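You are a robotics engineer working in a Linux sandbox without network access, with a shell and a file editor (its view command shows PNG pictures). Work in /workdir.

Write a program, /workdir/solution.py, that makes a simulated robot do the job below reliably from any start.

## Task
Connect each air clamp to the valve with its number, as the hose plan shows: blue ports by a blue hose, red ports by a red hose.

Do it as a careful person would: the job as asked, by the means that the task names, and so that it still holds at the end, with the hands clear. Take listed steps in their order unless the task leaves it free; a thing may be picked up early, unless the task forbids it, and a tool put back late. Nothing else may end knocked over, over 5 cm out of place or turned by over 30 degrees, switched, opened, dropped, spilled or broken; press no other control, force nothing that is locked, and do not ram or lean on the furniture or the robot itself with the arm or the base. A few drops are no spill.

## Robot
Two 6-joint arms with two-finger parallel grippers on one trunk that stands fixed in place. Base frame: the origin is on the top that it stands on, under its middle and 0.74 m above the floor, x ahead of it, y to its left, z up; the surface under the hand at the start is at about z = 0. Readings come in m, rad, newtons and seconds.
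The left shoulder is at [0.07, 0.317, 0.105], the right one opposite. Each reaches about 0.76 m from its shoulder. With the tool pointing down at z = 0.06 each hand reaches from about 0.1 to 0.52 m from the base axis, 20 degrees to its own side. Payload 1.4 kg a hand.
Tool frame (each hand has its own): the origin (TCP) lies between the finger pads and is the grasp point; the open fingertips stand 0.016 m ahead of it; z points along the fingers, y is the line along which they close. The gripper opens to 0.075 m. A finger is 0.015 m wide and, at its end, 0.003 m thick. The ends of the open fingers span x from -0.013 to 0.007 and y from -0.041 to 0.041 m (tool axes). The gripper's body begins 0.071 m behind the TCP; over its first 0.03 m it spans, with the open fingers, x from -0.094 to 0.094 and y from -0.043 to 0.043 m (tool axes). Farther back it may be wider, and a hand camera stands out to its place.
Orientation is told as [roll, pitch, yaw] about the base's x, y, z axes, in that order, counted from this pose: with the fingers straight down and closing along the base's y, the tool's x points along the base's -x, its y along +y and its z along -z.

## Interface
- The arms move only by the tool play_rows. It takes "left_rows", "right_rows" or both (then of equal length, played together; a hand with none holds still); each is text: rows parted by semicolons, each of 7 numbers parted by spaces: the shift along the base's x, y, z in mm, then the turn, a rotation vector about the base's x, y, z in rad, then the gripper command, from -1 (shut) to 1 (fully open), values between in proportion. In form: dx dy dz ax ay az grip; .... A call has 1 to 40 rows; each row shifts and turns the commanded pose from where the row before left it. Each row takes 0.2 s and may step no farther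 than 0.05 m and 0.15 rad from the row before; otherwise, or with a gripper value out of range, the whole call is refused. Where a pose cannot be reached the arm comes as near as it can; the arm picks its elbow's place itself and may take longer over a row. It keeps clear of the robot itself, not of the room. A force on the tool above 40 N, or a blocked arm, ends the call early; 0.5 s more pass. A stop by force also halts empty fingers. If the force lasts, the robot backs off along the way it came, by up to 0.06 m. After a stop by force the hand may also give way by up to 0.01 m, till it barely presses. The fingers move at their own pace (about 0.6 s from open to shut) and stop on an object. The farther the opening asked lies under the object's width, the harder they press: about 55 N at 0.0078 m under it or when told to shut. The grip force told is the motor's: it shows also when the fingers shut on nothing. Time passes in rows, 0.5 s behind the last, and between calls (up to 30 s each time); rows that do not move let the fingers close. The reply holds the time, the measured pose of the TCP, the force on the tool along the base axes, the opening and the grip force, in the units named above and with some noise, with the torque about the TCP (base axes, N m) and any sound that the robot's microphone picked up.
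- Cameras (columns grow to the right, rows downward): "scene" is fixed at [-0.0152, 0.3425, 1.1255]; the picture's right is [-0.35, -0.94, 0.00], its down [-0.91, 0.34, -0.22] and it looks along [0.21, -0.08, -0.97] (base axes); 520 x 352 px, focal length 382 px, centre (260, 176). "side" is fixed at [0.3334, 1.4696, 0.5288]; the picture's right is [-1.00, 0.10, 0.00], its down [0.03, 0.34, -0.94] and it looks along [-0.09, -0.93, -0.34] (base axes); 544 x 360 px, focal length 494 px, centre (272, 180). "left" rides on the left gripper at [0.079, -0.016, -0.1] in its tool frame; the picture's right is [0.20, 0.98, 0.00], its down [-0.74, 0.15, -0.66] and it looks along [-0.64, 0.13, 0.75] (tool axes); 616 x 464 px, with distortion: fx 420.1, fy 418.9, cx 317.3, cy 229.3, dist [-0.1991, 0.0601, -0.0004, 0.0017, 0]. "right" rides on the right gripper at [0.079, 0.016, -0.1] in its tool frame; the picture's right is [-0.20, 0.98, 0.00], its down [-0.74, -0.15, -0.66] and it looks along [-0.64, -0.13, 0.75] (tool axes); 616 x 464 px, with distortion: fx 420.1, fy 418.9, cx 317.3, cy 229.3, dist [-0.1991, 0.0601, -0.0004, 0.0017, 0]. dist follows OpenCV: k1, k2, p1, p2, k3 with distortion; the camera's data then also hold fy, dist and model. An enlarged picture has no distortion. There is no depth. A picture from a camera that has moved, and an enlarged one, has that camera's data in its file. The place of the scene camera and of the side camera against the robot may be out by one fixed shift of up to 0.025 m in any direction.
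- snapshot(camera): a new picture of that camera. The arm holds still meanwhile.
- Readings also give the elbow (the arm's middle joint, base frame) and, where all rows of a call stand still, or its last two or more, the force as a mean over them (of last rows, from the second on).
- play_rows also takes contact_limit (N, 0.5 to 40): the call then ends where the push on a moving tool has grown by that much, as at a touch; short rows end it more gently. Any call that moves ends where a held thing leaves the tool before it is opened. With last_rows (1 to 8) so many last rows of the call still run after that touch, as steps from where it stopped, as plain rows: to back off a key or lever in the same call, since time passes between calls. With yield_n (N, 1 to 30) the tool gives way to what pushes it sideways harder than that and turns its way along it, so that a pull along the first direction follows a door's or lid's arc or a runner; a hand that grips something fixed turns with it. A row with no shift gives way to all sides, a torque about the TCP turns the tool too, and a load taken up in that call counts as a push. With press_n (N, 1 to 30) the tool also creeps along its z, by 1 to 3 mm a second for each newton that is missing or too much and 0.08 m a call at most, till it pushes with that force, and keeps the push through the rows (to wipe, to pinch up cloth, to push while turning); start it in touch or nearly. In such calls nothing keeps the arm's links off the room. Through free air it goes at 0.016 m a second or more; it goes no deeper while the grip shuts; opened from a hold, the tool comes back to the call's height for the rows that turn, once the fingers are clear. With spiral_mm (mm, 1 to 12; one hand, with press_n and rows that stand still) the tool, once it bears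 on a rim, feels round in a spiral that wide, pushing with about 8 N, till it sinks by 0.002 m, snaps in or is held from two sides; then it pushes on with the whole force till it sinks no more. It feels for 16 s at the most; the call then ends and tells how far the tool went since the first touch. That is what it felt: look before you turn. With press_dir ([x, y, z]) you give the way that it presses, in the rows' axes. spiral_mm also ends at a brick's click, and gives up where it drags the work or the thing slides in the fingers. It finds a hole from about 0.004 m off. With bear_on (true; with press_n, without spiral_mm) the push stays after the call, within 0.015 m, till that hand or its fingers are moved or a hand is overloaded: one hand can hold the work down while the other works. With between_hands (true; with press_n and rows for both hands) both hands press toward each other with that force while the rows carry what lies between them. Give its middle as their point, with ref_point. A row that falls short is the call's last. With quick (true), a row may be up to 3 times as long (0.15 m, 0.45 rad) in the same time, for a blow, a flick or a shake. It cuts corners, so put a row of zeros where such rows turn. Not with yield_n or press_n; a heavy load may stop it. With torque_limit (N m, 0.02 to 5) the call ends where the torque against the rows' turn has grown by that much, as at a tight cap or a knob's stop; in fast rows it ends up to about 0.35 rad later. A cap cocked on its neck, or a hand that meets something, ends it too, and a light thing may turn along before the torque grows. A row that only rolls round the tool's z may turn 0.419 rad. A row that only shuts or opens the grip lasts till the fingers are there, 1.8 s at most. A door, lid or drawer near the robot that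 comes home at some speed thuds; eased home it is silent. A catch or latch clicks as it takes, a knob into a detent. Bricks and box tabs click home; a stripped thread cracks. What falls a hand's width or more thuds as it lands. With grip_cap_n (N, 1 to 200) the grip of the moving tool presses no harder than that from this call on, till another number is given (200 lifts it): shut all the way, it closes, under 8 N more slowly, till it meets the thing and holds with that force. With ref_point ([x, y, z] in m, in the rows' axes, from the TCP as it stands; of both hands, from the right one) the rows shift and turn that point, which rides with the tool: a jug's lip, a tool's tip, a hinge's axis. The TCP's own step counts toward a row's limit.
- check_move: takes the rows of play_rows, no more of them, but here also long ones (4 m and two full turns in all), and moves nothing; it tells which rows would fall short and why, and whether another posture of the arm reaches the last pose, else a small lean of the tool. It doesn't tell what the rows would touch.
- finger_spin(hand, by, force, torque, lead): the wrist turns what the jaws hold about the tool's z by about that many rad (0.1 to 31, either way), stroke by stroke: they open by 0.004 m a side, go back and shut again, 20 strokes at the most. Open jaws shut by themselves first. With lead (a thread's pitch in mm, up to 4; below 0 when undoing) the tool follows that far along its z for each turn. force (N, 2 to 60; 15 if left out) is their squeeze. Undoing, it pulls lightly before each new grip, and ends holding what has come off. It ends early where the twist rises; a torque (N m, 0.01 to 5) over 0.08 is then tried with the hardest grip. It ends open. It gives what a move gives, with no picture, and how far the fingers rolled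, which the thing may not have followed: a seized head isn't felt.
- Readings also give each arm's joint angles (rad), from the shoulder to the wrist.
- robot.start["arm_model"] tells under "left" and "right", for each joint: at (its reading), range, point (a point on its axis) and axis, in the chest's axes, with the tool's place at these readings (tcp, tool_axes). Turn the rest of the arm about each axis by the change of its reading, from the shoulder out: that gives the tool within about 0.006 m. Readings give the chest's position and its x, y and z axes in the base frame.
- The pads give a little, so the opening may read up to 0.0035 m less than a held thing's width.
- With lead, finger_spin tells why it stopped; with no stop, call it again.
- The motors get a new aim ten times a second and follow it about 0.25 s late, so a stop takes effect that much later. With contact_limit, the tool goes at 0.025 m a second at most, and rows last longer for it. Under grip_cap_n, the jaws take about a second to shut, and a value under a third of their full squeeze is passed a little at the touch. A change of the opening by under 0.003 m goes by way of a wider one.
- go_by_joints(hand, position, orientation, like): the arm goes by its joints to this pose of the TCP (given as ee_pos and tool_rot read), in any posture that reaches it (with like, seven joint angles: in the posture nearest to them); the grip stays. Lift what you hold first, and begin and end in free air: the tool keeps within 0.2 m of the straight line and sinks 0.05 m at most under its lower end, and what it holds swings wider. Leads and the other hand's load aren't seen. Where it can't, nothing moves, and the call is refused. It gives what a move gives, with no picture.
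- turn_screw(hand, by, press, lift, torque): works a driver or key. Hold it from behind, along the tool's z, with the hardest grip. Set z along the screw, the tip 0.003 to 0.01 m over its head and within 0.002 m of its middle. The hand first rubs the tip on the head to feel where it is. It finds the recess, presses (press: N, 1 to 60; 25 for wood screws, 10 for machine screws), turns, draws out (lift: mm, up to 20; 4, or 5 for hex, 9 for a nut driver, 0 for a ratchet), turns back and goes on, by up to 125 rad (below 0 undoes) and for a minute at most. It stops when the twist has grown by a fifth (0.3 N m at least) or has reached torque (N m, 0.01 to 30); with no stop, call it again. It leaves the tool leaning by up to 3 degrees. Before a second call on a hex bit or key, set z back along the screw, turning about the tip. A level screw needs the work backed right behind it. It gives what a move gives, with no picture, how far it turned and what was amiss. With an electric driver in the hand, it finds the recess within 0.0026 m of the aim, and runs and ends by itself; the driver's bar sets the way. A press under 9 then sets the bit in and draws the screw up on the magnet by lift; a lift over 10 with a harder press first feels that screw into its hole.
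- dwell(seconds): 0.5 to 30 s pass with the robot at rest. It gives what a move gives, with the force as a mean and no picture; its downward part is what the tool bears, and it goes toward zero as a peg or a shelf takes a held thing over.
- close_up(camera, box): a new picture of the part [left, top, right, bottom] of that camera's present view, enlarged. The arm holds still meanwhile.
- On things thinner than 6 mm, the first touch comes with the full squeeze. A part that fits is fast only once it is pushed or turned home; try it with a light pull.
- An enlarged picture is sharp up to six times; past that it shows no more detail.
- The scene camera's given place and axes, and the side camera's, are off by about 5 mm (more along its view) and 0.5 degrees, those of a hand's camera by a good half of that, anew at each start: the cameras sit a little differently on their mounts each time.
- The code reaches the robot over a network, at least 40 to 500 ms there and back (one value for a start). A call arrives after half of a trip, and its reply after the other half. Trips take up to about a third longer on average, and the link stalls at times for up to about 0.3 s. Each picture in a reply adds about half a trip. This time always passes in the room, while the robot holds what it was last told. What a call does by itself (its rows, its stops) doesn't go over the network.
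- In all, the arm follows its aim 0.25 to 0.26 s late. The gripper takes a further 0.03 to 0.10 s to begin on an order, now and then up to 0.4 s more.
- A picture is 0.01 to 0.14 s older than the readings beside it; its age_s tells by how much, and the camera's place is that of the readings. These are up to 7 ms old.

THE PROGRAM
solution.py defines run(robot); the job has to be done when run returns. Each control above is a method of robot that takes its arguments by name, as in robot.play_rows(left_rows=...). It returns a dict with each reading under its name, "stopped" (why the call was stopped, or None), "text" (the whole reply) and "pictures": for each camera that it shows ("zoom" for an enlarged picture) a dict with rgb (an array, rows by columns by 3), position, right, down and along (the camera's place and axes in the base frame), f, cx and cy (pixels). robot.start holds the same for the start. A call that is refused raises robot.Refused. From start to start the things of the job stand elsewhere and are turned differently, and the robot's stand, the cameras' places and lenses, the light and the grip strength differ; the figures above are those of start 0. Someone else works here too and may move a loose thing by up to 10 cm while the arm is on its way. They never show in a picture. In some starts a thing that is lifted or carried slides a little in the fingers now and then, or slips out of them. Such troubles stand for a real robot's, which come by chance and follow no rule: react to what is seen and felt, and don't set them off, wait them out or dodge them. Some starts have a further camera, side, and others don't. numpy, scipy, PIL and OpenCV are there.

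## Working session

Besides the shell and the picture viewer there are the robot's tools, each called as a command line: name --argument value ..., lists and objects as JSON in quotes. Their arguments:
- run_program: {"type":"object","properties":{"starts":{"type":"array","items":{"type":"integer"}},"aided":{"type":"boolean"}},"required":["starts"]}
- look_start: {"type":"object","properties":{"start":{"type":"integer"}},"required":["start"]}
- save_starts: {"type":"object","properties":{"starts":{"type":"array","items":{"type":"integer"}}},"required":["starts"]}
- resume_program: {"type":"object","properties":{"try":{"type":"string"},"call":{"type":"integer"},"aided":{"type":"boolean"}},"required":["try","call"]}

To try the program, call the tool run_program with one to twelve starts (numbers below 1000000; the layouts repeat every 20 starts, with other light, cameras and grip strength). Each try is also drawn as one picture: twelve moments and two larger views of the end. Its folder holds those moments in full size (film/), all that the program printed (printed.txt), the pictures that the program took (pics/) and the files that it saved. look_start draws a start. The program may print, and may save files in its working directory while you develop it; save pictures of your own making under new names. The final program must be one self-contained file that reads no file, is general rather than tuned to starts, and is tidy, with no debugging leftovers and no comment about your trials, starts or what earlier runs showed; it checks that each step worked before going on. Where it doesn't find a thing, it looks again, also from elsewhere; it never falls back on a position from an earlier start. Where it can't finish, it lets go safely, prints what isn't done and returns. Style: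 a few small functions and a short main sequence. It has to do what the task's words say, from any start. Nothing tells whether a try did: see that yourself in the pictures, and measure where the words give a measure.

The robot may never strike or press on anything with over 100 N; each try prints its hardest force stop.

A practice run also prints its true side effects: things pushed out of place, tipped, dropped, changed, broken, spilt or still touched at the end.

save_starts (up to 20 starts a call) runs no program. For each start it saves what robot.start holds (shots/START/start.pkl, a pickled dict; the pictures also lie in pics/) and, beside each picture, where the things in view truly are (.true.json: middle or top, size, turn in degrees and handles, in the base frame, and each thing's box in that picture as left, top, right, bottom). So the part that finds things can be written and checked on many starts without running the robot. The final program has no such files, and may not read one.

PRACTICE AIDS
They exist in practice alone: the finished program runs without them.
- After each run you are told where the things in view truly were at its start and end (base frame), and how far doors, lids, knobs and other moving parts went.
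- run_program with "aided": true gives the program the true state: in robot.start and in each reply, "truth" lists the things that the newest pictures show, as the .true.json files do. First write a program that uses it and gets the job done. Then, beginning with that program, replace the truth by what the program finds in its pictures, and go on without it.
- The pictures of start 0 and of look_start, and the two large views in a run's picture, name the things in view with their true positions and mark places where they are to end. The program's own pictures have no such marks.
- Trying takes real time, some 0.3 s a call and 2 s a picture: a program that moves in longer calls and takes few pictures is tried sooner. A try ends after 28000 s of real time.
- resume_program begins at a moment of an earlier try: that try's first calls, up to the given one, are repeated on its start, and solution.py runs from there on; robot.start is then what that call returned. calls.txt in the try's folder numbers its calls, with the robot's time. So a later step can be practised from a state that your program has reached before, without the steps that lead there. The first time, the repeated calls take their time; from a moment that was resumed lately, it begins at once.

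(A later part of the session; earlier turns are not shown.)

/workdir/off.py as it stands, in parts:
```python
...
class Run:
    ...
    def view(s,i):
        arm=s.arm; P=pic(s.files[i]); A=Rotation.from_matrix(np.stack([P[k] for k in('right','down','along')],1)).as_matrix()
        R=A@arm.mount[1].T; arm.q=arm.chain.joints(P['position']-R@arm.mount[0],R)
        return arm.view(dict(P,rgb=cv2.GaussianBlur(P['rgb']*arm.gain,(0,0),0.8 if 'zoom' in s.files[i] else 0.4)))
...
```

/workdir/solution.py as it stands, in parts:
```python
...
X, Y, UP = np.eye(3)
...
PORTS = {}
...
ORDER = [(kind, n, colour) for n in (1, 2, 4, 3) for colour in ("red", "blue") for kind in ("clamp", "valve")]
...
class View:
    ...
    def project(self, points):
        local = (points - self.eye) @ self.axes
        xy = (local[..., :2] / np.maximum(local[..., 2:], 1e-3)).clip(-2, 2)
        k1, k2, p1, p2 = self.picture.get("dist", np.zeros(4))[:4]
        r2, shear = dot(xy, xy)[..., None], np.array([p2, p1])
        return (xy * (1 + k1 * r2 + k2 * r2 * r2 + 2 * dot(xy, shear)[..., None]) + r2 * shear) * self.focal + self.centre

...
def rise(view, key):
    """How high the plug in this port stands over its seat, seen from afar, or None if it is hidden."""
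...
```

run_program --starts '[285,286,287,288,289,290,291,292,293,294,295,296]'

```text
start 285: the program ran to its end; ended at 1575 s after 1014 calls; force stops 4, the hardest at 59 N; side effects: none; picture: runs/055_start285/film.png
truly, at the start (base frame, m): blue clamp hose middle [0.11, 0.578, 0.003]; blue hose plug middle [0.115, 0.464, 0.007], turned -168.0 degrees; blue hose plug middle [0.154, 0.472, 0.007], turned -168.0 degrees; red clamp hose middle [0.332, 0.653, 0.003]; red hose plug middle [0.301, 0.543, 0.007], turned 172.0 degrees; red hose plug middle [0.332, 0.539, 0.007], turned 172.0 degrees; blue clamp hose middle [0.396, 0.613, 0.003]; blue hose plug middle [0.394, 0.499, 0.007], turned -175.0 degrees; blue hose plug middle [0.434, 0.505, 0.007], turned -167.0 degrees; red clamp hose middle [0.573, 0.618, 0.003]; red hose plug middle [0.518, 0.517, 0.007], turned 161.0 degrees; red hose plug middle [0.556, 0.504, 0.007], turned 161.0 degrees; blue clamp hose middle [0.168, -0.036, 0.003]; blue hose plug middle [0.11, 0.063, 0.007], turned 20.0 degrees; blue hose plug middle [0.148, 0.076, 0.007], turned 20.0 degrees; red clamp hose middle [0.261, -0.103, 0.003]
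truly, at the end (base frame, m): blue clamp hose middle [0.367, 0.305, 0.068]; blue hose plug middle [0.265, 0.377, 0.055], turned 96.0 degrees; red clamp hose middle [0.468, 0.413, 0.076]; red hose plug middle [0.499, 0.346, 0.055], turned 7.0 degrees; red hose plug middle [0.365, 0.41, 0.055], turned 96.0 degrees; blue clamp hose middle [0.449, 0.32, 0.1]; red clamp hose middle [0.371, 0.314, 0.075]; red hose plug middle [0.499, 0.282, 0.055], turned -21.0 degrees; red hose plug middle [0.265, 0.41, 0.055], turned 97.0 degrees; blue clamp hose middle [0.438, 0.09, 0.112]; blue hose plug middle [0.466, 0.154, 0.055], turned 41.0 degrees; blue hose plug middle [0.366, 0.124, 0.055], turned -25.0 degrees; red clamp hose middle [0.459, 0.074, 0.108]; red hose plug middle [0.499, 0.154, 0.055], turned 46.0 degrees; red hose plug middle [0.365, 0.09, 0.055], turned -44.0 degrees; blue clamp hose middle [0.382, 0.144, 0.099]
All eight hoses are connected.

start 286: the program ran to its end; ended at 1825 s after 1260 calls; force stops 4, the hardest at 43 N; side effects: none; picture: runs/055_start286/film.png
truly, at the start (base frame, m): blue clamp hose middle [0.288, 0.632, 0.005]; blue hose plug middle [0.214, 0.543, 0.007], turned 152.0 degrees; blue hose plug middle [0.248, 0.526, 0.007], turned 150.0 degrees; red clamp hose middle [0.316, 0.621, 0.005]; red hose plug middle [0.313, 0.509, 0.007], turned -175.0 degrees; red hose plug middle [0.336, 0.508, 0.007], turned -176.0 degrees; blue clamp hose middle [0.389, 0.624, 0.003]; blue hose plug middle [0.377, 0.51, 0.007], turned -176.0 degrees; blue hose plug middle [0.417, 0.513, 0.007], turned -176.0 degrees; red clamp hose middle [0.577, 0.616, 0.003]; red hose plug middle [0.523, 0.516, 0.007], turned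 162.0 degrees; red hose plug middle [0.561, 0.503, 0.007], turned 162.0 degrees; blue clamp hose middle [0.194, -0.108, 0.003]; blue hose plug middle [0.211, 0.005, 0.007], turned -19.0 degrees; blue hose plug middle [0.249, -0.007, 0.007], turned -19.0 degrees; red clamp hose middle [0.36, -0.131, 0.004]
truly, at the end (base frame, m): blue clamp hose middle [0.393, 0.353, 0.1]; blue hose plug middle [0.265, 0.377, 0.055], turned -30.0 degrees; blue hose plug middle [0.467, 0.282, 0.055], turned 129.0 degrees; red clamp hose middle [0.455, 0.427, 0.099]; red hose plug middle [0.499, 0.346, 0.055], turned 36.0 degrees; red hose plug middle [0.365, 0.41, 0.055], turned 93.0 degrees; blue clamp hose middle [0.458, 0.394, 0.088]; blue hose plug middle [0.466, 0.346, 0.055], turned 36.0 degrees; blue hose plug middle [0.365, 0.377, 0.055], turned 58.0 degrees; red clamp hose middle [0.388, 0.364, 0.104]; red hose plug middle [0.499, 0.282, 0.055], turned 38.0 degrees; red hose plug middle [0.265, 0.41, 0.055], turned 99.0 degrees; blue clamp hose middle [0.398, 0.136, 0.069]; blue hose plug middle [0.466, 0.154, 0.055], turned 41.0 degrees; blue hose plug middle [0.365, 0.122, 0.055], turned -112.0 degrees; red clamp hose middle [0.427, 0.103, 0.078]
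valve 2, blue port: the plug does not sit well between the fingers
valve 3, blue port: the arm caught on something
clamp 4, blue port: the plug does not sit well between the fingers
All eight hoses are connected.

start 287: the program ran to its end; ended at 1366 s after 745 calls; force stops 0; side effects: none; picture: runs/055_start287/film.png
truly, at the start (base frame, m): blue clamp hose middle [0.13, 0.597, 0.003]; blue hose plug middle [0.119, 0.483, 0.007], turned -176.0 degrees; blue hose plug middle [0.159, 0.486, 0.007], turned -176.0 degrees; red clamp hose middle [0.315, 0.661, 0.003]; red hose plug middle [0.307, 0.547, 0.007], turned -174.0 degrees; red hose plug middle [0.347, 0.551, 0.007], turned -174.0 degrees; blue clamp hose middle [0.41, 0.633, 0.003]; blue hose plug middle [0.387, 0.521, 0.007], turned 179.0 degrees; blue hose plug middle [0.427, 0.52, 0.007], turned 179.0 degrees; red clamp hose middle [0.471, 0.655, 0.003]; red hose plug middle [0.481, 0.541, 0.007], turned -165.0 degrees; red hose plug middle [0.519, 0.551, 0.007], turned -165.0 degrees; blue clamp hose middle [0.161, -0.022, 0.003]; blue hose plug middle [0.124, 0.087, 0.007], turned 8.0 degrees; blue hose plug middle [0.164, 0.093, 0.007], turned 8.0 degrees; red clamp hose middle [0.308, -0.099, 0.003]
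truly, at the end (base frame, m): blue clamp hose middle [0.394, 0.338, 0.078]; blue hose plug middle [0.467, 0.282, 0.055], turned -19.0 degrees; blue hose plug middle [0.265, 0.377, 0.055], turned 100.0 degrees; red clamp hose middle [0.476, 0.376, 0.071]; red hose plug middle [0.5, 0.346, 0.055], turned 5.0 degrees; red hose plug middle [0.365, 0.41, 0.055], turned 91.0 degrees; blue clamp hose middle [0.458, 0.335, 0.077]; blue hose plug middle [0.467, 0.346, 0.055], turned 4.0 degrees; blue hose plug middle [0.365, 0.377, 0.055], turned 86.0 degrees; red clamp hose middle [0.381, 0.346, 0.078]; red hose plug middle [0.499, 0.282, 0.055], turned -23.0 degrees; red hose plug middle [0.265, 0.41, 0.055], turned 121.0 degrees; blue clamp hose middle [0.384, 0.141, 0.12]; blue hose plug middle [0.466, 0.218, 0.055], turned 72.0 degrees; blue hose plug middle [0.265, 0.123, 0.055], turned -56.0 degrees; red clamp hose middle [0.454, 0.077, 0.085]
All eight hoses are connected.

start 288: the program ran to its end; ended at 1674 s after 1087 calls; force stops 3, the hardest at 46 N; side effects: none; picture: runs/055_start288/film.png
truly, at the start (base frame, m): blue clamp hose middle [0.273, 0.594, 0.003]; blue hose plug middle [0.195, 0.509, 0.007], turned 149.0 degrees; blue hose plug middle [0.229, 0.488, 0.007], turned 147.0 degrees; red clamp hose middle [0.304, 0.635, 0.005]; red hose plug middle [0.3, 0.516, 0.007], turned -174.0 degrees; red hose plug middle [0.352, 0.534, 0.007], turned -170.0 degrees; blue clamp hose middle [0.418, 0.603, 0.003]; blue hose plug middle [0.398, 0.49, 0.007], turned 180.0 degrees; blue hose plug middle [0.438, 0.49, 0.007], turned 180.0 degrees; red clamp hose middle [0.566, 0.632, 0.003]; red hose plug middle [0.533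, 0.522, 0.007], turned 174.0 degrees; red hose plug middle [0.573, 0.517, 0.007], turned 174.0 degrees; blue clamp hose middle [0.202, -0.119, 0.003]; blue hose plug middle [0.177, -0.007, 0.007], turned 3.0 degrees; blue hose plug middle [0.217, -0.006, 0.007], turned 3.0 degrees; red clamp hose middle [0.32, -0.1, 0.003]
truly, at the end (base frame, m): blue clamp hose middle [0.395, 0.329, 0.076]; blue hose plug middle [0.467, 0.282, 0.055], turned -49.0 degrees; blue hose plug middle [0.265, 0.377, 0.055], turned 99.0 degrees; red clamp hose middle [0.467, 0.412, 0.076]; red hose plug middle [0.499, 0.346, 0.055], turned 9.0 degrees; red hose plug middle [0.365, 0.41, 0.055], turned 91.0 degrees; blue clamp hose middle [0.467, 0.348, 0.088]; blue hose plug middle [0.467, 0.346, 0.055], turned 4.0 degrees; blue hose plug middle [0.365, 0.377, 0.055], turned 88.0 degrees; red clamp hose middle [0.377, 0.319, 0.083]; red hose plug middle [0.499, 0.282, 0.055], turned -9.0 degrees; red hose plug middle [0.265, 0.41, 0.055], turned 99.0 degrees; blue clamp hose middle [0.399, 0.143, 0.096]; blue hose plug middle [0.467, 0.218, 0.055], turned 78.0 degrees; blue hose plug middle [0.265, 0.123, 0.055], turned -55.0 degrees; red clamp hose middle [0.399, 0.108, 0.076]
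valve 4, blue port: the plug does not sit well between the fingers
All eight hoses are connected.

start 289: the program ran to its end; ended at 1368 s after 743 calls; force stops 0; side effects: none; picture: runs/055_start289/film.png
truly, at the start (base frame, m): blue clamp hose middle [0.191, 0.509, 0.003]; blue hose plug middle [0.108, 0.43, 0.007], turned 144.0 degrees; blue hose plug middle [0.14, 0.406, 0.007], turned 144.0 degrees; red clamp hose middle [0.265, 0.63, 0.003]; red hose plug middle [0.28, 0.516, 0.007], turned -162.0 degrees; red hose plug middle [0.319, 0.528, 0.007], turned -162.0 degrees; blue clamp hose middle [0.372, 0.656, 0.011]; blue hose plug middle [0.359, 0.542, 0.007], turned 2.0 degrees; blue hose plug middle [0.399, 0.547, 0.007], turned 8.0 degrees; red clamp hose middle [0.434, 0.618, 0.003]; red hose plug middle [0.453, 0.506, 0.007], turned -163.0 degrees; red hose plug middle [0.491, 0.518, 0.007], turned -160.0 degrees; blue clamp hose middle [0.179, -0.13, 0.003]; blue hose plug middle [0.198, -0.017, 0.007], turned -19.0 degrees; blue hose plug middle [0.235, -0.03, 0.007], turned -19.0 degrees; red clamp hose middle [0.354, -0.111, 0.003]
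truly, at the end (base frame, m): blue clamp hose middle [0.368, 0.309, 0.073]; blue hose plug middle [0.466, 0.282, 0.055], turned 10.0 degrees; blue hose plug middle [0.265, 0.377, 0.055], turned 101.0 degrees; red clamp hose middle [0.459, 0.425, 0.087]; red hose plug middle [0.499, 0.346, 0.055], turned 9.0 degrees; red hose plug middle [0.365, 0.41, 0.055], turned 94.0 degrees; blue clamp hose middle [0.451, 0.413, 0.092]; blue hose plug middle [0.466, 0.346, 0.055], turned 7.0 degrees; blue hose plug middle [0.365, 0.377, 0.055], turned 82.0 degrees; red clamp hose middle [0.372, 0.315, 0.08]; red hose plug middle [0.499, 0.282, 0.055], turned -21.0 degrees; red hose plug middle [0.265, 0.41, 0.055], turned 98.0 degrees; blue clamp hose middle [0.388, 0.139, 0.117]; blue hose plug middle [0.466, 0.218, 0.055], turned 73.0 degrees; blue hose plug middle [0.265, 0.123, 0.055], turned -55.0 degrees; red clamp hose middle [0.461, 0.08, 0.091]
clamp 3, red port: the fingers did not close on the plug
All eight hoses are connected.

start 290: the program ran to its end; ended at 3407 s after 2181 calls; force stops 2, the hardest at 42 N; side effects: none; picture: runs/055_start290/film.png
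truly, at the start (base frame, m): blue clamp hose middle [0.147, 0.605, 0.003]; blue hose plug middle [0.142, 0.49, 0.007], turned -173.0 degrees; blue hose plug middle [0.182, 0.495, 0.007], turned -173.0 degrees; red clamp hose middle [0.286, 0.599, 0.003]; red hose plug middle [0.262, 0.487, 0.007], turned 178.0 degrees; red hose plug middle [0.302, 0.486, 0.007], turned 178.0 degrees; blue clamp hose middle [0.358, 0.643, 0.003]; blue hose plug middle [0.38, 0.53, 0.007], turned -159.0 degrees; blue hose plug middle [0.417, 0.544, 0.007], turned -159.0 degrees; red clamp hose middle [0.546, 0.615, 0.003]; red hose plug middle [0.545, 0.501, 0.007], turned -170.0 degrees; red hose plug middle [0.584, 0.507, 0.007], turned -170.0 degrees; blue clamp hose middle [0.175, -0.141, 0.003]; blue hose plug middle [0.177, -0.027, 0.007], turned -11.0 degrees; blue hose plug middle [0.216, -0.034, 0.007], turned -11.0 degrees; red clamp hose middle [0.338, -0.105, 0.003]
truly, at the end (base frame, m): blue clamp hose middle [0.392, 0.357, 0.079]; blue hose plug middle [0.466, 0.282, 0.055], turned 44.0 degrees; blue hose plug middle [0.265, 0.377, 0.055], turned 96.0 degrees; red clamp hose middle [0.459, 0.426, 0.095]; red hose plug middle [0.499, 0.346, 0.055], turned 7.0 degrees; red hose plug middle [0.365, 0.41, 0.055], turned 95.0 degrees; blue clamp hose middle [0.45, 0.412, 0.099]; blue hose plug middle [0.466, 0.346, 0.055], turned 5.0 degrees; blue hose plug middle [0.365, 0.377, 0.055], turned 79.0 degrees; red clamp hose middle [0.4, 0.335, 0.079]; red hose plug middle [0.265, 0.41, 0.055], turned 130.0 degrees; red hose plug middle [0.499, 0.282, 0.055], turned 70.0 degrees; blue clamp hose middle [0.442, 0.086, 0.087]; blue hose plug middle [0.365, 0.123, 0.055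], turned -4.0 degrees; red clamp hose middle [0.448, 0.087, 0.057]; red hose plug middle [0.499, 0.154, 0.055], turned 43.0 degrees
valve 4, red port: the plug slipped out of the fingers
valve 3, red port: the plug is not seen between the fingers
clamp 4, blue port: its plug could not be picked up
clamp 4, blue port: its plug does not sit well between the fingers
clamp 4, blue port: its plug could not be picked up
valve 4, blue port: the arm caught on something
clamp 4, blue port: the plug does not sit well between the fingers
clamp 4, blue port: its plug could not be picked up
clamp 3, blue port: its plug could not be picked up
clamp 3, blue port: its plug could not be picked up
All eight hoses are connected.

start 291: the program ran to its end; ended at 1481 s after 883 calls; force stops 2, the hardest at 41 N; side effects: none; picture: runs/055_start291/film.png
truly, at the start (base frame, m): blue clamp hose middle [0.139, 0.59, 0.003]; blue hose plug middle [0.174, 0.481, 0.007], turned -152.0 degrees; blue hose plug middle [0.21, 0.499, 0.007], turned -152.0 degrees; red clamp hose middle [0.304, 0.649, 0.003]; red hose plug middle [0.286, 0.536, 0.007], turned -179.0 degrees; red hose plug middle [0.326, 0.536, 0.007], turned -179.0 degrees; blue clamp hose middle [0.369, 0.631, 0.003]; blue hose plug middle [0.373, 0.516, 0.007], turned -167.0 degrees; blue hose plug middle [0.412, 0.525, 0.007], turned -167.0 degrees; red clamp hose middle [0.516, 0.628, 0.003]; red hose plug middle [0.516, 0.513, 0.007], turned -170.0 degrees; red hose plug middle [0.555, 0.52, 0.007], turned -170.0 degrees; blue clamp hose middle [0.145, -0.051, 0.003]; blue hose plug middle [0.089, 0.049, 0.007], turned 19.0 degrees; blue hose plug middle [0.126, 0.062, 0.007], turned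 19.0 degrees; red clamp hose middle [0.256, -0.102, 0.003]
truly, at the end (base frame, m): blue clamp hose middle [0.398, 0.341, 0.078]; blue hose plug middle [0.467, 0.282, 0.055], turned 10.0 degrees; blue hose plug middle [0.265, 0.377, 0.055], turned 99.0 degrees; red clamp hose middle [0.475, 0.375, 0.072]; red hose plug middle [0.499, 0.346, 0.055], turned 6.0 degrees; red hose plug middle [0.365, 0.41, 0.055], turned 88.0 degrees; blue clamp hose middle [0.469, 0.351, 0.089]; blue hose plug middle [0.466, 0.346, 0.055], turned 6.0 degrees; blue hose plug middle [0.365, 0.377, 0.055], turned 85.0 degrees; red clamp hose middle [0.372, 0.339, 0.113]; red hose plug middle [0.265, 0.41, 0.055], turned 100.0 degrees; blue clamp hose middle [0.398, 0.165, 0.081]; blue hose plug middle [0.467, 0.218, 0.055], turned 116.0 degrees; blue hose plug middle [0.265, 0.123, 0.055], turned -56.0 degrees; red clamp hose middle [0.436, 0.164, 0.072]; red hose plug middle [0.499, 0.154, 0.055], turned 126.0 degrees
All eight hoses are connected.

start 292: the program ran to its end; ended at 1296 s after 817 calls; force stops 0; side effects: none; picture: runs/055_start292/film.png
truly, at the start (base frame, m): blue clamp hose middle [0.159, 0.475, 0.003]; blue hose plug middle [0.114, 0.37, 0.007], turned 167.0 degrees; blue hose plug middle [0.153, 0.361, 0.007], turned 167.0 degrees; red clamp hose middle [0.299, 0.642, 0.003]; red hose plug middle [0.28, 0.529, 0.007], turned -180.0 degrees; red hose plug middle [0.32, 0.529, 0.007], turned -180.0 degrees; blue clamp hose middle [0.443, 0.626, 0.003]; blue hose plug middle [0.384, 0.526, 0.007], turned 160.0 degrees; blue hose plug middle [0.422, 0.514, 0.007], turned 162.0 degrees; red clamp hose middle [0.46, 0.655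, 0.005]; red hose plug middle [0.486, 0.538, 0.007], turned -160.0 degrees; red hose plug middle [0.527, 0.568, 0.007], turned -159.0 degrees; blue clamp hose middle [0.26, -0.112, 0.003]; blue hose plug middle [0.183, -0.026, 0.007], turned 33.0 degrees; blue hose plug middle [0.218, -0.008, 0.007], turned 29.0 degrees; red clamp hose middle [0.325, -0.132, 0.005]
truly, at the end (base frame, m): blue clamp hose middle [0.395, 0.322, 0.083]; blue hose plug middle [0.265, 0.377, 0.055], turned 70.0 degrees; red clamp hose middle [0.467, 0.413, 0.074]; red hose plug middle [0.499, 0.346, 0.055], turned 6.0 degrees; blue clamp hose middle [0.434, 0.311, 0.066]; red clamp hose middle [0.39, 0.342, 0.079]; red hose plug middle [0.499, 0.282, 0.055], turned -25.0 degrees; red hose plug middle [0.265, 0.41, 0.055], turned 119.0 degrees; blue clamp hose middle [0.396, 0.148, 0.101]; blue hose plug middle [0.466, 0.218, 0.055], turned 79.0 degrees; blue hose plug middle [0.265, 0.123, 0.055], turned -56.0 degrees; red clamp hose middle [0.454, 0.078, 0.081]; red hose plug middle [0.499, 0.154, 0.055], turned 43.0 degrees; red hose plug middle [0.365, 0.09, 0.055], turned 21.0 degrees; blue clamp hose middle [0.46, 0.09, 0.082]; blue hose plug middle [0.365, 0.123, 0.056], turned 80.0 degrees
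clamp 2, blue port: the arm caught on something
All eight hoses are connected.

start 293: the program ran to its end; ended at 1389 s after 942 calls; force stops 1, the hardest at 54 N; side effects: none; picture: runs/055_start293/film.png
truly, at the start (base frame, m): blue clamp hose middle [0.229, 0.565, 0.003]; blue hose plug middle [0.157, 0.476, 0.007], turned 151.0 degrees; blue hose plug middle [0.192, 0.457, 0.007], turned 151.0 degrees; red clamp hose middle [0.319, 0.631, 0.003]; red hose plug middle [0.3, 0.518, 0.007], turned -179.0 degrees; red hose plug middle [0.34, 0.518, 0.007], turned -179.0 degrees; blue clamp hose middle [0.44, 0.64, 0.003]; blue hose plug middle [0.387, 0.538, 0.007], turned 163.0 degrees; blue hose plug middle [0.425, 0.526, 0.007], turned 163.0 degrees; red clamp hose middle [0.553, 0.629, 0.003]; red hose plug middle [0.52, 0.519, 0.007], turned 174.0 degrees; red hose plug middle [0.56, 0.514, 0.007], turned 174.0 degrees; blue clamp hose middle [0.138, -0.047, 0.003]; blue hose plug middle [0.131, 0.067, 0.007], turned -7.0 degrees; blue hose plug middle [0.171, 0.062, 0.007], turned -7.0 degrees; red clamp hose middle [0.346, -0.12, 0.003]
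truly, at the end (base frame, m): blue clamp hose middle [0.397, 0.357, 0.102]; blue hose plug middle [0.265, 0.377, 0.055], turned 100.0 degrees; red clamp hose middle [0.469, 0.412, 0.075]; red hose plug middle [0.499, 0.346, 0.055], turned 8.0 degrees; red hose plug middle [0.365, 0.41, 0.055], turned 89.0 degrees; blue clamp hose middle [0.444, 0.414, 0.105]; blue hose plug middle [0.466, 0.346, 0.055], turned 9.0 degrees; blue hose plug middle [0.365, 0.377, 0.055], turned 90.0 degrees; red clamp hose middle [0.394, 0.354, 0.107]; red hose plug middle [0.499, 0.282, 0.055], turned -80.0 degrees; red hose plug middle [0.265, 0.41, 0.055], turned 128.0 degrees; blue clamp hose middle [0.384, 0.14, 0.108]; blue hose plug middle [0.465, 0.218, 0.055], turned 110.0 degrees; blue hose plug middle [0.265, 0.123, 0.055], turned -55.0 degrees; red clamp hose middle [0.443, 0.086, 0.125]; red hose plug middle [0.499, 0.154, 0.055], turned 41.0 degrees
valve 4, blue port: the plug is not seen between the fingers
All eight hoses are connected.

start 294: the program ran to its end; ended at 1353 s after 909 calls; force stops 2, the hardest at 41 N; side effects: none; picture: runs/055_start294/film.png
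truly, at the start (base frame, m): blue clamp hose middle [0.091, 0.548, 0.003]; blue hose plug middle [0.103, 0.434, 0.007], turned -164.0 degrees; blue hose plug middle [0.141, 0.445, 0.007], turned -164.0 degrees; red clamp hose middle [0.341, 0.636, 0.003]; red hose plug middle [0.31, 0.526, 0.007], turned 175.0 degrees; red hose plug middle [0.35, 0.522, 0.007], turned 175.0 degrees; blue clamp hose middle [0.444, 0.649, 0.003]; blue hose plug middle [0.394, 0.539, 0.007], turned 162.0 degrees; blue hose plug middle [0.436, 0.542, 0.007], turned 161.0 degrees; red clamp hose middle [0.511, 0.61, 0.003]; red hose plug middle [0.506, 0.496, 0.007], turned -178.0 degrees; red hose plug middle [0.545, 0.501, 0.007], turned -170.0 degrees; blue clamp hose middle [0.06, -0.058, 0.003]; blue hose plug middle [0.107, 0.046, 0.007], turned -34.0 degrees; blue hose plug middle [0.14, 0.023, 0.007], turned -34.0 degrees; red clamp hose middle [0.283, -0.13, 0.003]
truly, at the end (base frame, m): blue clamp hose middle [0.364, 0.3, 0.073]; blue hose plug middle [0.466, 0.282, 0.055], turned -46.0 degrees; blue hose plug middle [0.265, 0.377, 0.055], turned 101.0 degrees; red clamp hose middle [0.469, 0.403, 0.065]; red hose plug middle [0.499, 0.346, 0.055], turned 6.0 degrees; red hose plug middle [0.365, 0.41, 0.055], turned 89.0 degrees; blue clamp hose middle [0.467, 0.368, 0.101]; blue hose plug middle [0.466, 0.346, 0.055], turned 38.0 degrees; blue hose plug middle [0.365, 0.377, 0.055], turned 87.0 degrees; red clamp hose middle [0.371, 0.32, 0.092]; red hose plug middle [0.499, 0.282, 0.055], turned -24.0 degrees; red hose plug middle [0.265, 0.41, 0.055], turned 126.0 degrees; blue clamp hose middle [0.402, 0.154, 0.095]; blue hose plug middle [0.467, 0.218, 0.055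], turned 69.0 degrees; blue hose plug middle [0.265, 0.123, 0.055], turned -61.0 degrees; red clamp hose middle [0.458, 0.085, 0.067]
valve 4, blue port: the plug does not sit well between the fingers
All eight hoses are connected.

start 295: the program ran to its end; ended at 1094 s after 748 calls; force stops 0; side effects: none; picture: runs/055_start295/film.png
truly, at the start (base frame, m): blue clamp hose middle [0.247, 0.643, 0.003]; blue hose plug middle [0.196, 0.541, 0.007], turned 164.0 degrees; blue hose plug middle [0.235, 0.529, 0.007], turned 164.0 degrees; red clamp hose middle [0.324, 0.629, 0.003]; red hose plug middle [0.307, 0.516, 0.007], turned -179.0 degrees; red hose plug middle [0.347, 0.517, 0.007], turned -179.0 degrees; blue clamp hose middle [0.39, 0.609, 0.003]; blue hose plug middle [0.388, 0.494, 0.007], turned -171.0 degrees; blue hose plug middle [0.427, 0.501, 0.007], turned -171.0 degrees; red clamp hose middle [0.469, 0.634, 0.003]; red hose plug middle [0.497, 0.523, 0.007], turned -156.0 degrees; red hose plug middle [0.533, 0.539, 0.007], turned -156.0 degrees; blue clamp hose middle [0.191, -0.051, 0.003]; blue hose plug middle [0.123, 0.041, 0.007], turned 26.0 degrees; blue hose plug middle [0.159, 0.059, 0.007], turned 26.0 degrees; red clamp hose middle [0.402, -0.139, 0.004]
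truly, at the end (base frame, m): blue clamp hose middle [0.393, 0.339, 0.077]; blue hose plug middle [0.467, 0.282, 0.055], turned -20.0 degrees; blue hose plug middle [0.265, 0.377, 0.055], turned 99.0 degrees; red clamp hose middle [0.467, 0.414, 0.078]; red hose plug middle [0.499, 0.346, 0.055], turned 6.0 degrees; red hose plug middle [0.365, 0.41, 0.055], turned 90.0 degrees; blue clamp hose middle [0.47, 0.353, 0.089]; blue hose plug middle [0.365, 0.377, 0.055], turned 86.0 degrees; red clamp hose middle [0.389, 0.342, 0.081]; red hose plug middle [0.499, 0.282, 0.055], turned -49.0 degrees; red hose plug middle [0.265, 0.41, 0.055], turned 127.0 degrees; blue clamp hose middle [0.392, 0.136, 0.118]; blue hose plug middle [0.466, 0.218, 0.055], turned 78.0 degrees; blue hose plug middle [0.265, 0.123, 0.055], turned -55.0 degrees; red clamp hose middle [0.391, 0.132, 0.085]; red hose plug middle [0.498, 0.154, 0.055], turned 40.0 degrees
All eight hoses are connected.

start 296: the program ran to its end; ended at 1981 s after 1252 calls; force stops 3, the hardest at 44 N; side effects: none; picture: runs/055_start296/film.png
truly, at the start (base frame, m): blue clamp hose middle [0.23, 0.63, 0.004]; blue hose plug middle [0.175, 0.531, 0.007], turned 158.0 degrees; blue hose plug middle [0.215, 0.515, 0.007], turned 165.0 degrees; red clamp hose middle [0.263, 0.629, 0.005]; red hose plug middle [0.285, 0.519, 0.007], turned -160.0 degrees; red hose plug middle [0.328, 0.531, 0.007], turned -153.0 degrees; blue clamp hose middle [0.396, 0.655, 0.003]; blue hose plug middle [0.391, 0.541, 0.007], turned -172.0 degrees; blue hose plug middle [0.431, 0.546, 0.007], turned -172.0 degrees; red clamp hose middle [0.494, 0.619, 0.003]; red hose plug middle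 [0.507, 0.505, 0.007], turned -163.0 degrees; red hose plug middle [0.546, 0.516, 0.007], turned -163.0 degrees; blue clamp hose middle [0.128, 0.023, 0.003]; blue hose plug middle [0.098, 0.133, 0.007], turned 5.0 degrees; blue hose plug middle [0.138, 0.137, 0.007], turned 5.0 degrees; red clamp hose middle [0.285, -0.155, 0.003]
truly, at the end (base frame, m): blue clamp hose middle [0.365, 0.359, 0.126]; blue hose plug middle [0.265, 0.377, 0.055], turned -138.0 degrees; red clamp hose middle [0.451, 0.399, 0.062]; red hose plug middle [0.498, 0.346, 0.055], turned 34.0 degrees; red hose plug middle [0.365, 0.41, 0.055], turned 88.0 degrees; blue clamp hose middle [0.429, 0.365, 0.092]; blue hose plug middle [0.365, 0.377, 0.055], turned 89.0 degrees; blue hose plug middle [0.465, 0.346, 0.055], turned 91.0 degrees; red clamp hose middle [0.407, 0.366, 0.082]; red hose plug middle [0.499, 0.282, 0.055], turned 41.0 degrees; red hose plug middle [0.265, 0.41, 0.056], turned 111.0 degrees; blue clamp hose middle [0.38, 0.14, 0.121]; blue hose plug middle [0.466, 0.218, 0.055], turned 78.0 degrees; blue hose plug middle [0.265, 0.123, 0.056], turned -56.0 degrees; red clamp hose middle [0.458, 0.076, 0.112]; red hose plug middle [0.499, 0.154, 0.055], turned 44.0 degrees
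valve 2, red port: the plug is not seen between the fingers
valve 2, red port: the arm caught on something
clamp 2, blue port: the plug does not sit well between the fingers
valve 2, blue port: the arm caught on something
All eight hoses are connected.
```

```bash
cd /workdir && cmp solution.py tmp/final_v2.py && cat > t52.py <<'E'
from off import *
import sys,multiprocessing as mp
def job(s):
    cv2.setNumThreads(1)
    r=Run('055_start%d'%s); n=len(r.files); last={}
    for i in range(max(n-170,10),n):
        if 'zoom' not in r.files[i]: continue
        v=r.view(i); H,W=v.rgb.shape[:2]
        key=min(PORTS,key=lambda k:np.linalg.norm(v.project(PORTS[k]+0.012*UP)-[W/2,H/2]))
        if np.linalg.norm(v.project(PORTS[key]+0.012*UP)-[W/2,H/2])>110: continue
        if np.linalg.norm(v.eye-PORTS[key])<0.24: continue
        g=rise(v,key); last.setdefault(key,[]).append((i,g))
    tiles=[]; txt=''
    for key in ORDER:
        L=last.get(key,[]); G=[x for x in L if x[1] is not None]; name=key[0][0]+str(key[1])+key[2][0]
        txt+=' %s:%s'%(name,'/'.join('%.1f'%(g*1000) for i,g in G) or '?')
        im=cv2.resize(cv2.imread(r.files[(G or L)[-1][0]])[:,76:-76],(200,200),interpolation=cv2.INTER_AREA) if L else np.zeros((200,200,3),np.uint8)
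        im=im[::-1,::-1].copy(); cv2.putText(im,'%d %s'%(s,name),(3,15),0,0.5,(0,255,255),1); tiles.append(im)
    cv2.imwrite('tmp/plugs%d.png'%s,np.vstack([np.hstack(tiles[:8]),np.hstack(tiles[8:])]))
    return '%d%s'%(s,txt)
with mp.Pool(2) as p: print('\n'.join(p.map(job,range(285,297))))
for j,S in enumerate(([285,286,287,288],[289,290,291,292],[293,294,295,296])):
    cv2.imwrite('tmp/p%d.jpg'%j,np.vstack([cv2.imread('tmp/plugs%d.png'%s) for s in S]))
E
OMP_NUM_THREADS=1 timeout 400 python3 t52.py; ls runs/055_start290/film | tail -3
```

```text
285 c1r:0.2 v1r:0.5 c1b:0.0 v1b:-0.5 c2r:0.8 v2r:0.0 c2b:0.5 v2b:0.2 c4r:0.5 v4r:-0.5 c4b:0.2/1.0/1.2/0.0 v4b:-0.8/-0.8/-0.2/-0.8 c3r:-0.8 v3r:-0.5 c3b:0.2 v3b:0.8
286 c1r:0.5 v1r:-0.5 c1b:-0.2 v1b:0.2 c2r:0.2 v2r:0.2 c2b:-0.5 v2b:0.0 c4r:5.5/3.5/3.5/3.0/0.0/0.2/-0.5 v4r:-0.2 c4b:1.8/2.5/2.0/1.2/0.0/0.0 v4b:0.2 c3r:0.0 v3r:0.2 c3b:0.5 v3b:0.5
287 c1r:-0.2 v1r:0.8 c1b:0.2 v1b:0.0 c2r:0.5 v2r:-0.2 c2b:0.0 v2b:0.5 c4r:0.2 v4r:0.8 c4b:0.2 v4b:-0.5 c3r:0.5 v3r:0.5 c3b:0.5 v3b:-0.8
288 c1r:0.2 v1r:0.8 c1b:0.5 v1b:0.5 c2r:0.8 v2r:0.2 c2b:0.8 v2b:0.8 c4r:-0.5 v4r:1.2 c4b:0.8/0.0/0.8 v4b:0.2/0.2/0.2/0.2 c3r:0.8 v3r:0.5 c3b:0.5 v3b:0.5
289 c1r:0.0 v1r:0.5 c1b:-0.2 v1b:-0.2 c2r:0.5 v2r:0.2 c2b:0.0 v2b:0.2 c4r:-0.2 v4r:0.2 c4b:-0.2 v4b:-0.8 c3r:-0.2 v3r:-0.5 c3b:0.2 v3b:0.0
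290 c1r:0.5 v1r:0.5 c1b:-0.2 v1b:-0.5 c2r:0.8 v2r:0.2 c2b:1.0 v2b:0.2/0.2/0.5/0.0 c4r:-0.2 v4r:0.5 c4b:0.2/0.5/0.5/-0.2 v4b:-0.2/-0.5/-0.2/0.0 c3r:0.0 v3r:0.2 c3b:0.0 v3b:0.8
291 c1r:-0.2 v1r:0.8 c1b:0.0 v1b:0.0 c2r:0.2 v2r:-0.8 c2b:0.8 v2b:1.0 c4r:0.0 v4r:-0.2 c4b:0.5 v4b:0.5 c3r:0.0 v3r:0.2 c3b:1.0 v3b:0.5/0.2/0.5
292 c1r:-0.2 v1r:0.2 c1b:0.5 v1b:0.8 c2r:0.8 v2r:0.2 c2b:0.5/0.5/0.2/0.5/0.5/0.5/0.2/0.2/0.8 v2b:0.8 c4r:0.5 v4r:0.0 c4b:0.8 v4b:0.5 c3r:0.2 v3r:0.2 c3b:0.2 v3b:0.5
293 c1r:0.5 v1r:0.5 c1b:0.2 v1b:-0.2 c2r:0.5 v2r:-0.5 c2b:0.0 v2b:0.2 c4r:0.2 v4r:-0.5 c4b:1.5 v4b:0.5 c3r:0.8 v3r:0.2 c3b:0.2 v3b:-1.2
294 c1r:0.2 v1r:0.5 c1b:0.0 v1b:-0.2/-0.5/-0.5/-0.5 c2r:0.5 v2r:-0.2 c2b:0.2 v2b:0.0 c4r:0.2 v4r:-0.2 c4b:0.0 v4b:0.0 c3r:0.5 v3r:-0.5 c3b:0.5 v3b:0.2
295 c1r:-0.2 v1r:0.2 c1b:0.0 v1b:0.0 c2r:0.5 v2r:0.5 c2b:0.0 v2b:0.5 c4r:-0.2 v4r:0.0 c4b:0.2 v4b:0.5 c3r:0.0 v3r:0.5 c3b:-0.8 v3b:0.2
296 c1r:0.0 v1r:-0.5 c1b:-0.2 v1b:-1.0/-0.5/-0.2 c2r:1.2 v2r:-0.2 c2b:0.2 v2b:0.2 c4r:0.2 v4r:-0.5 c4b:2.5/2.3/2.5/2.8/-0.5/-0.8/-0.8/-0.5 v4b:1.0/0.5/0.0/0.8 c3r:0.2 v3r:0.5 c3b:0.8 v3b:1.0
09_2612s.png
10_3047s.png
11_3407s.png
```

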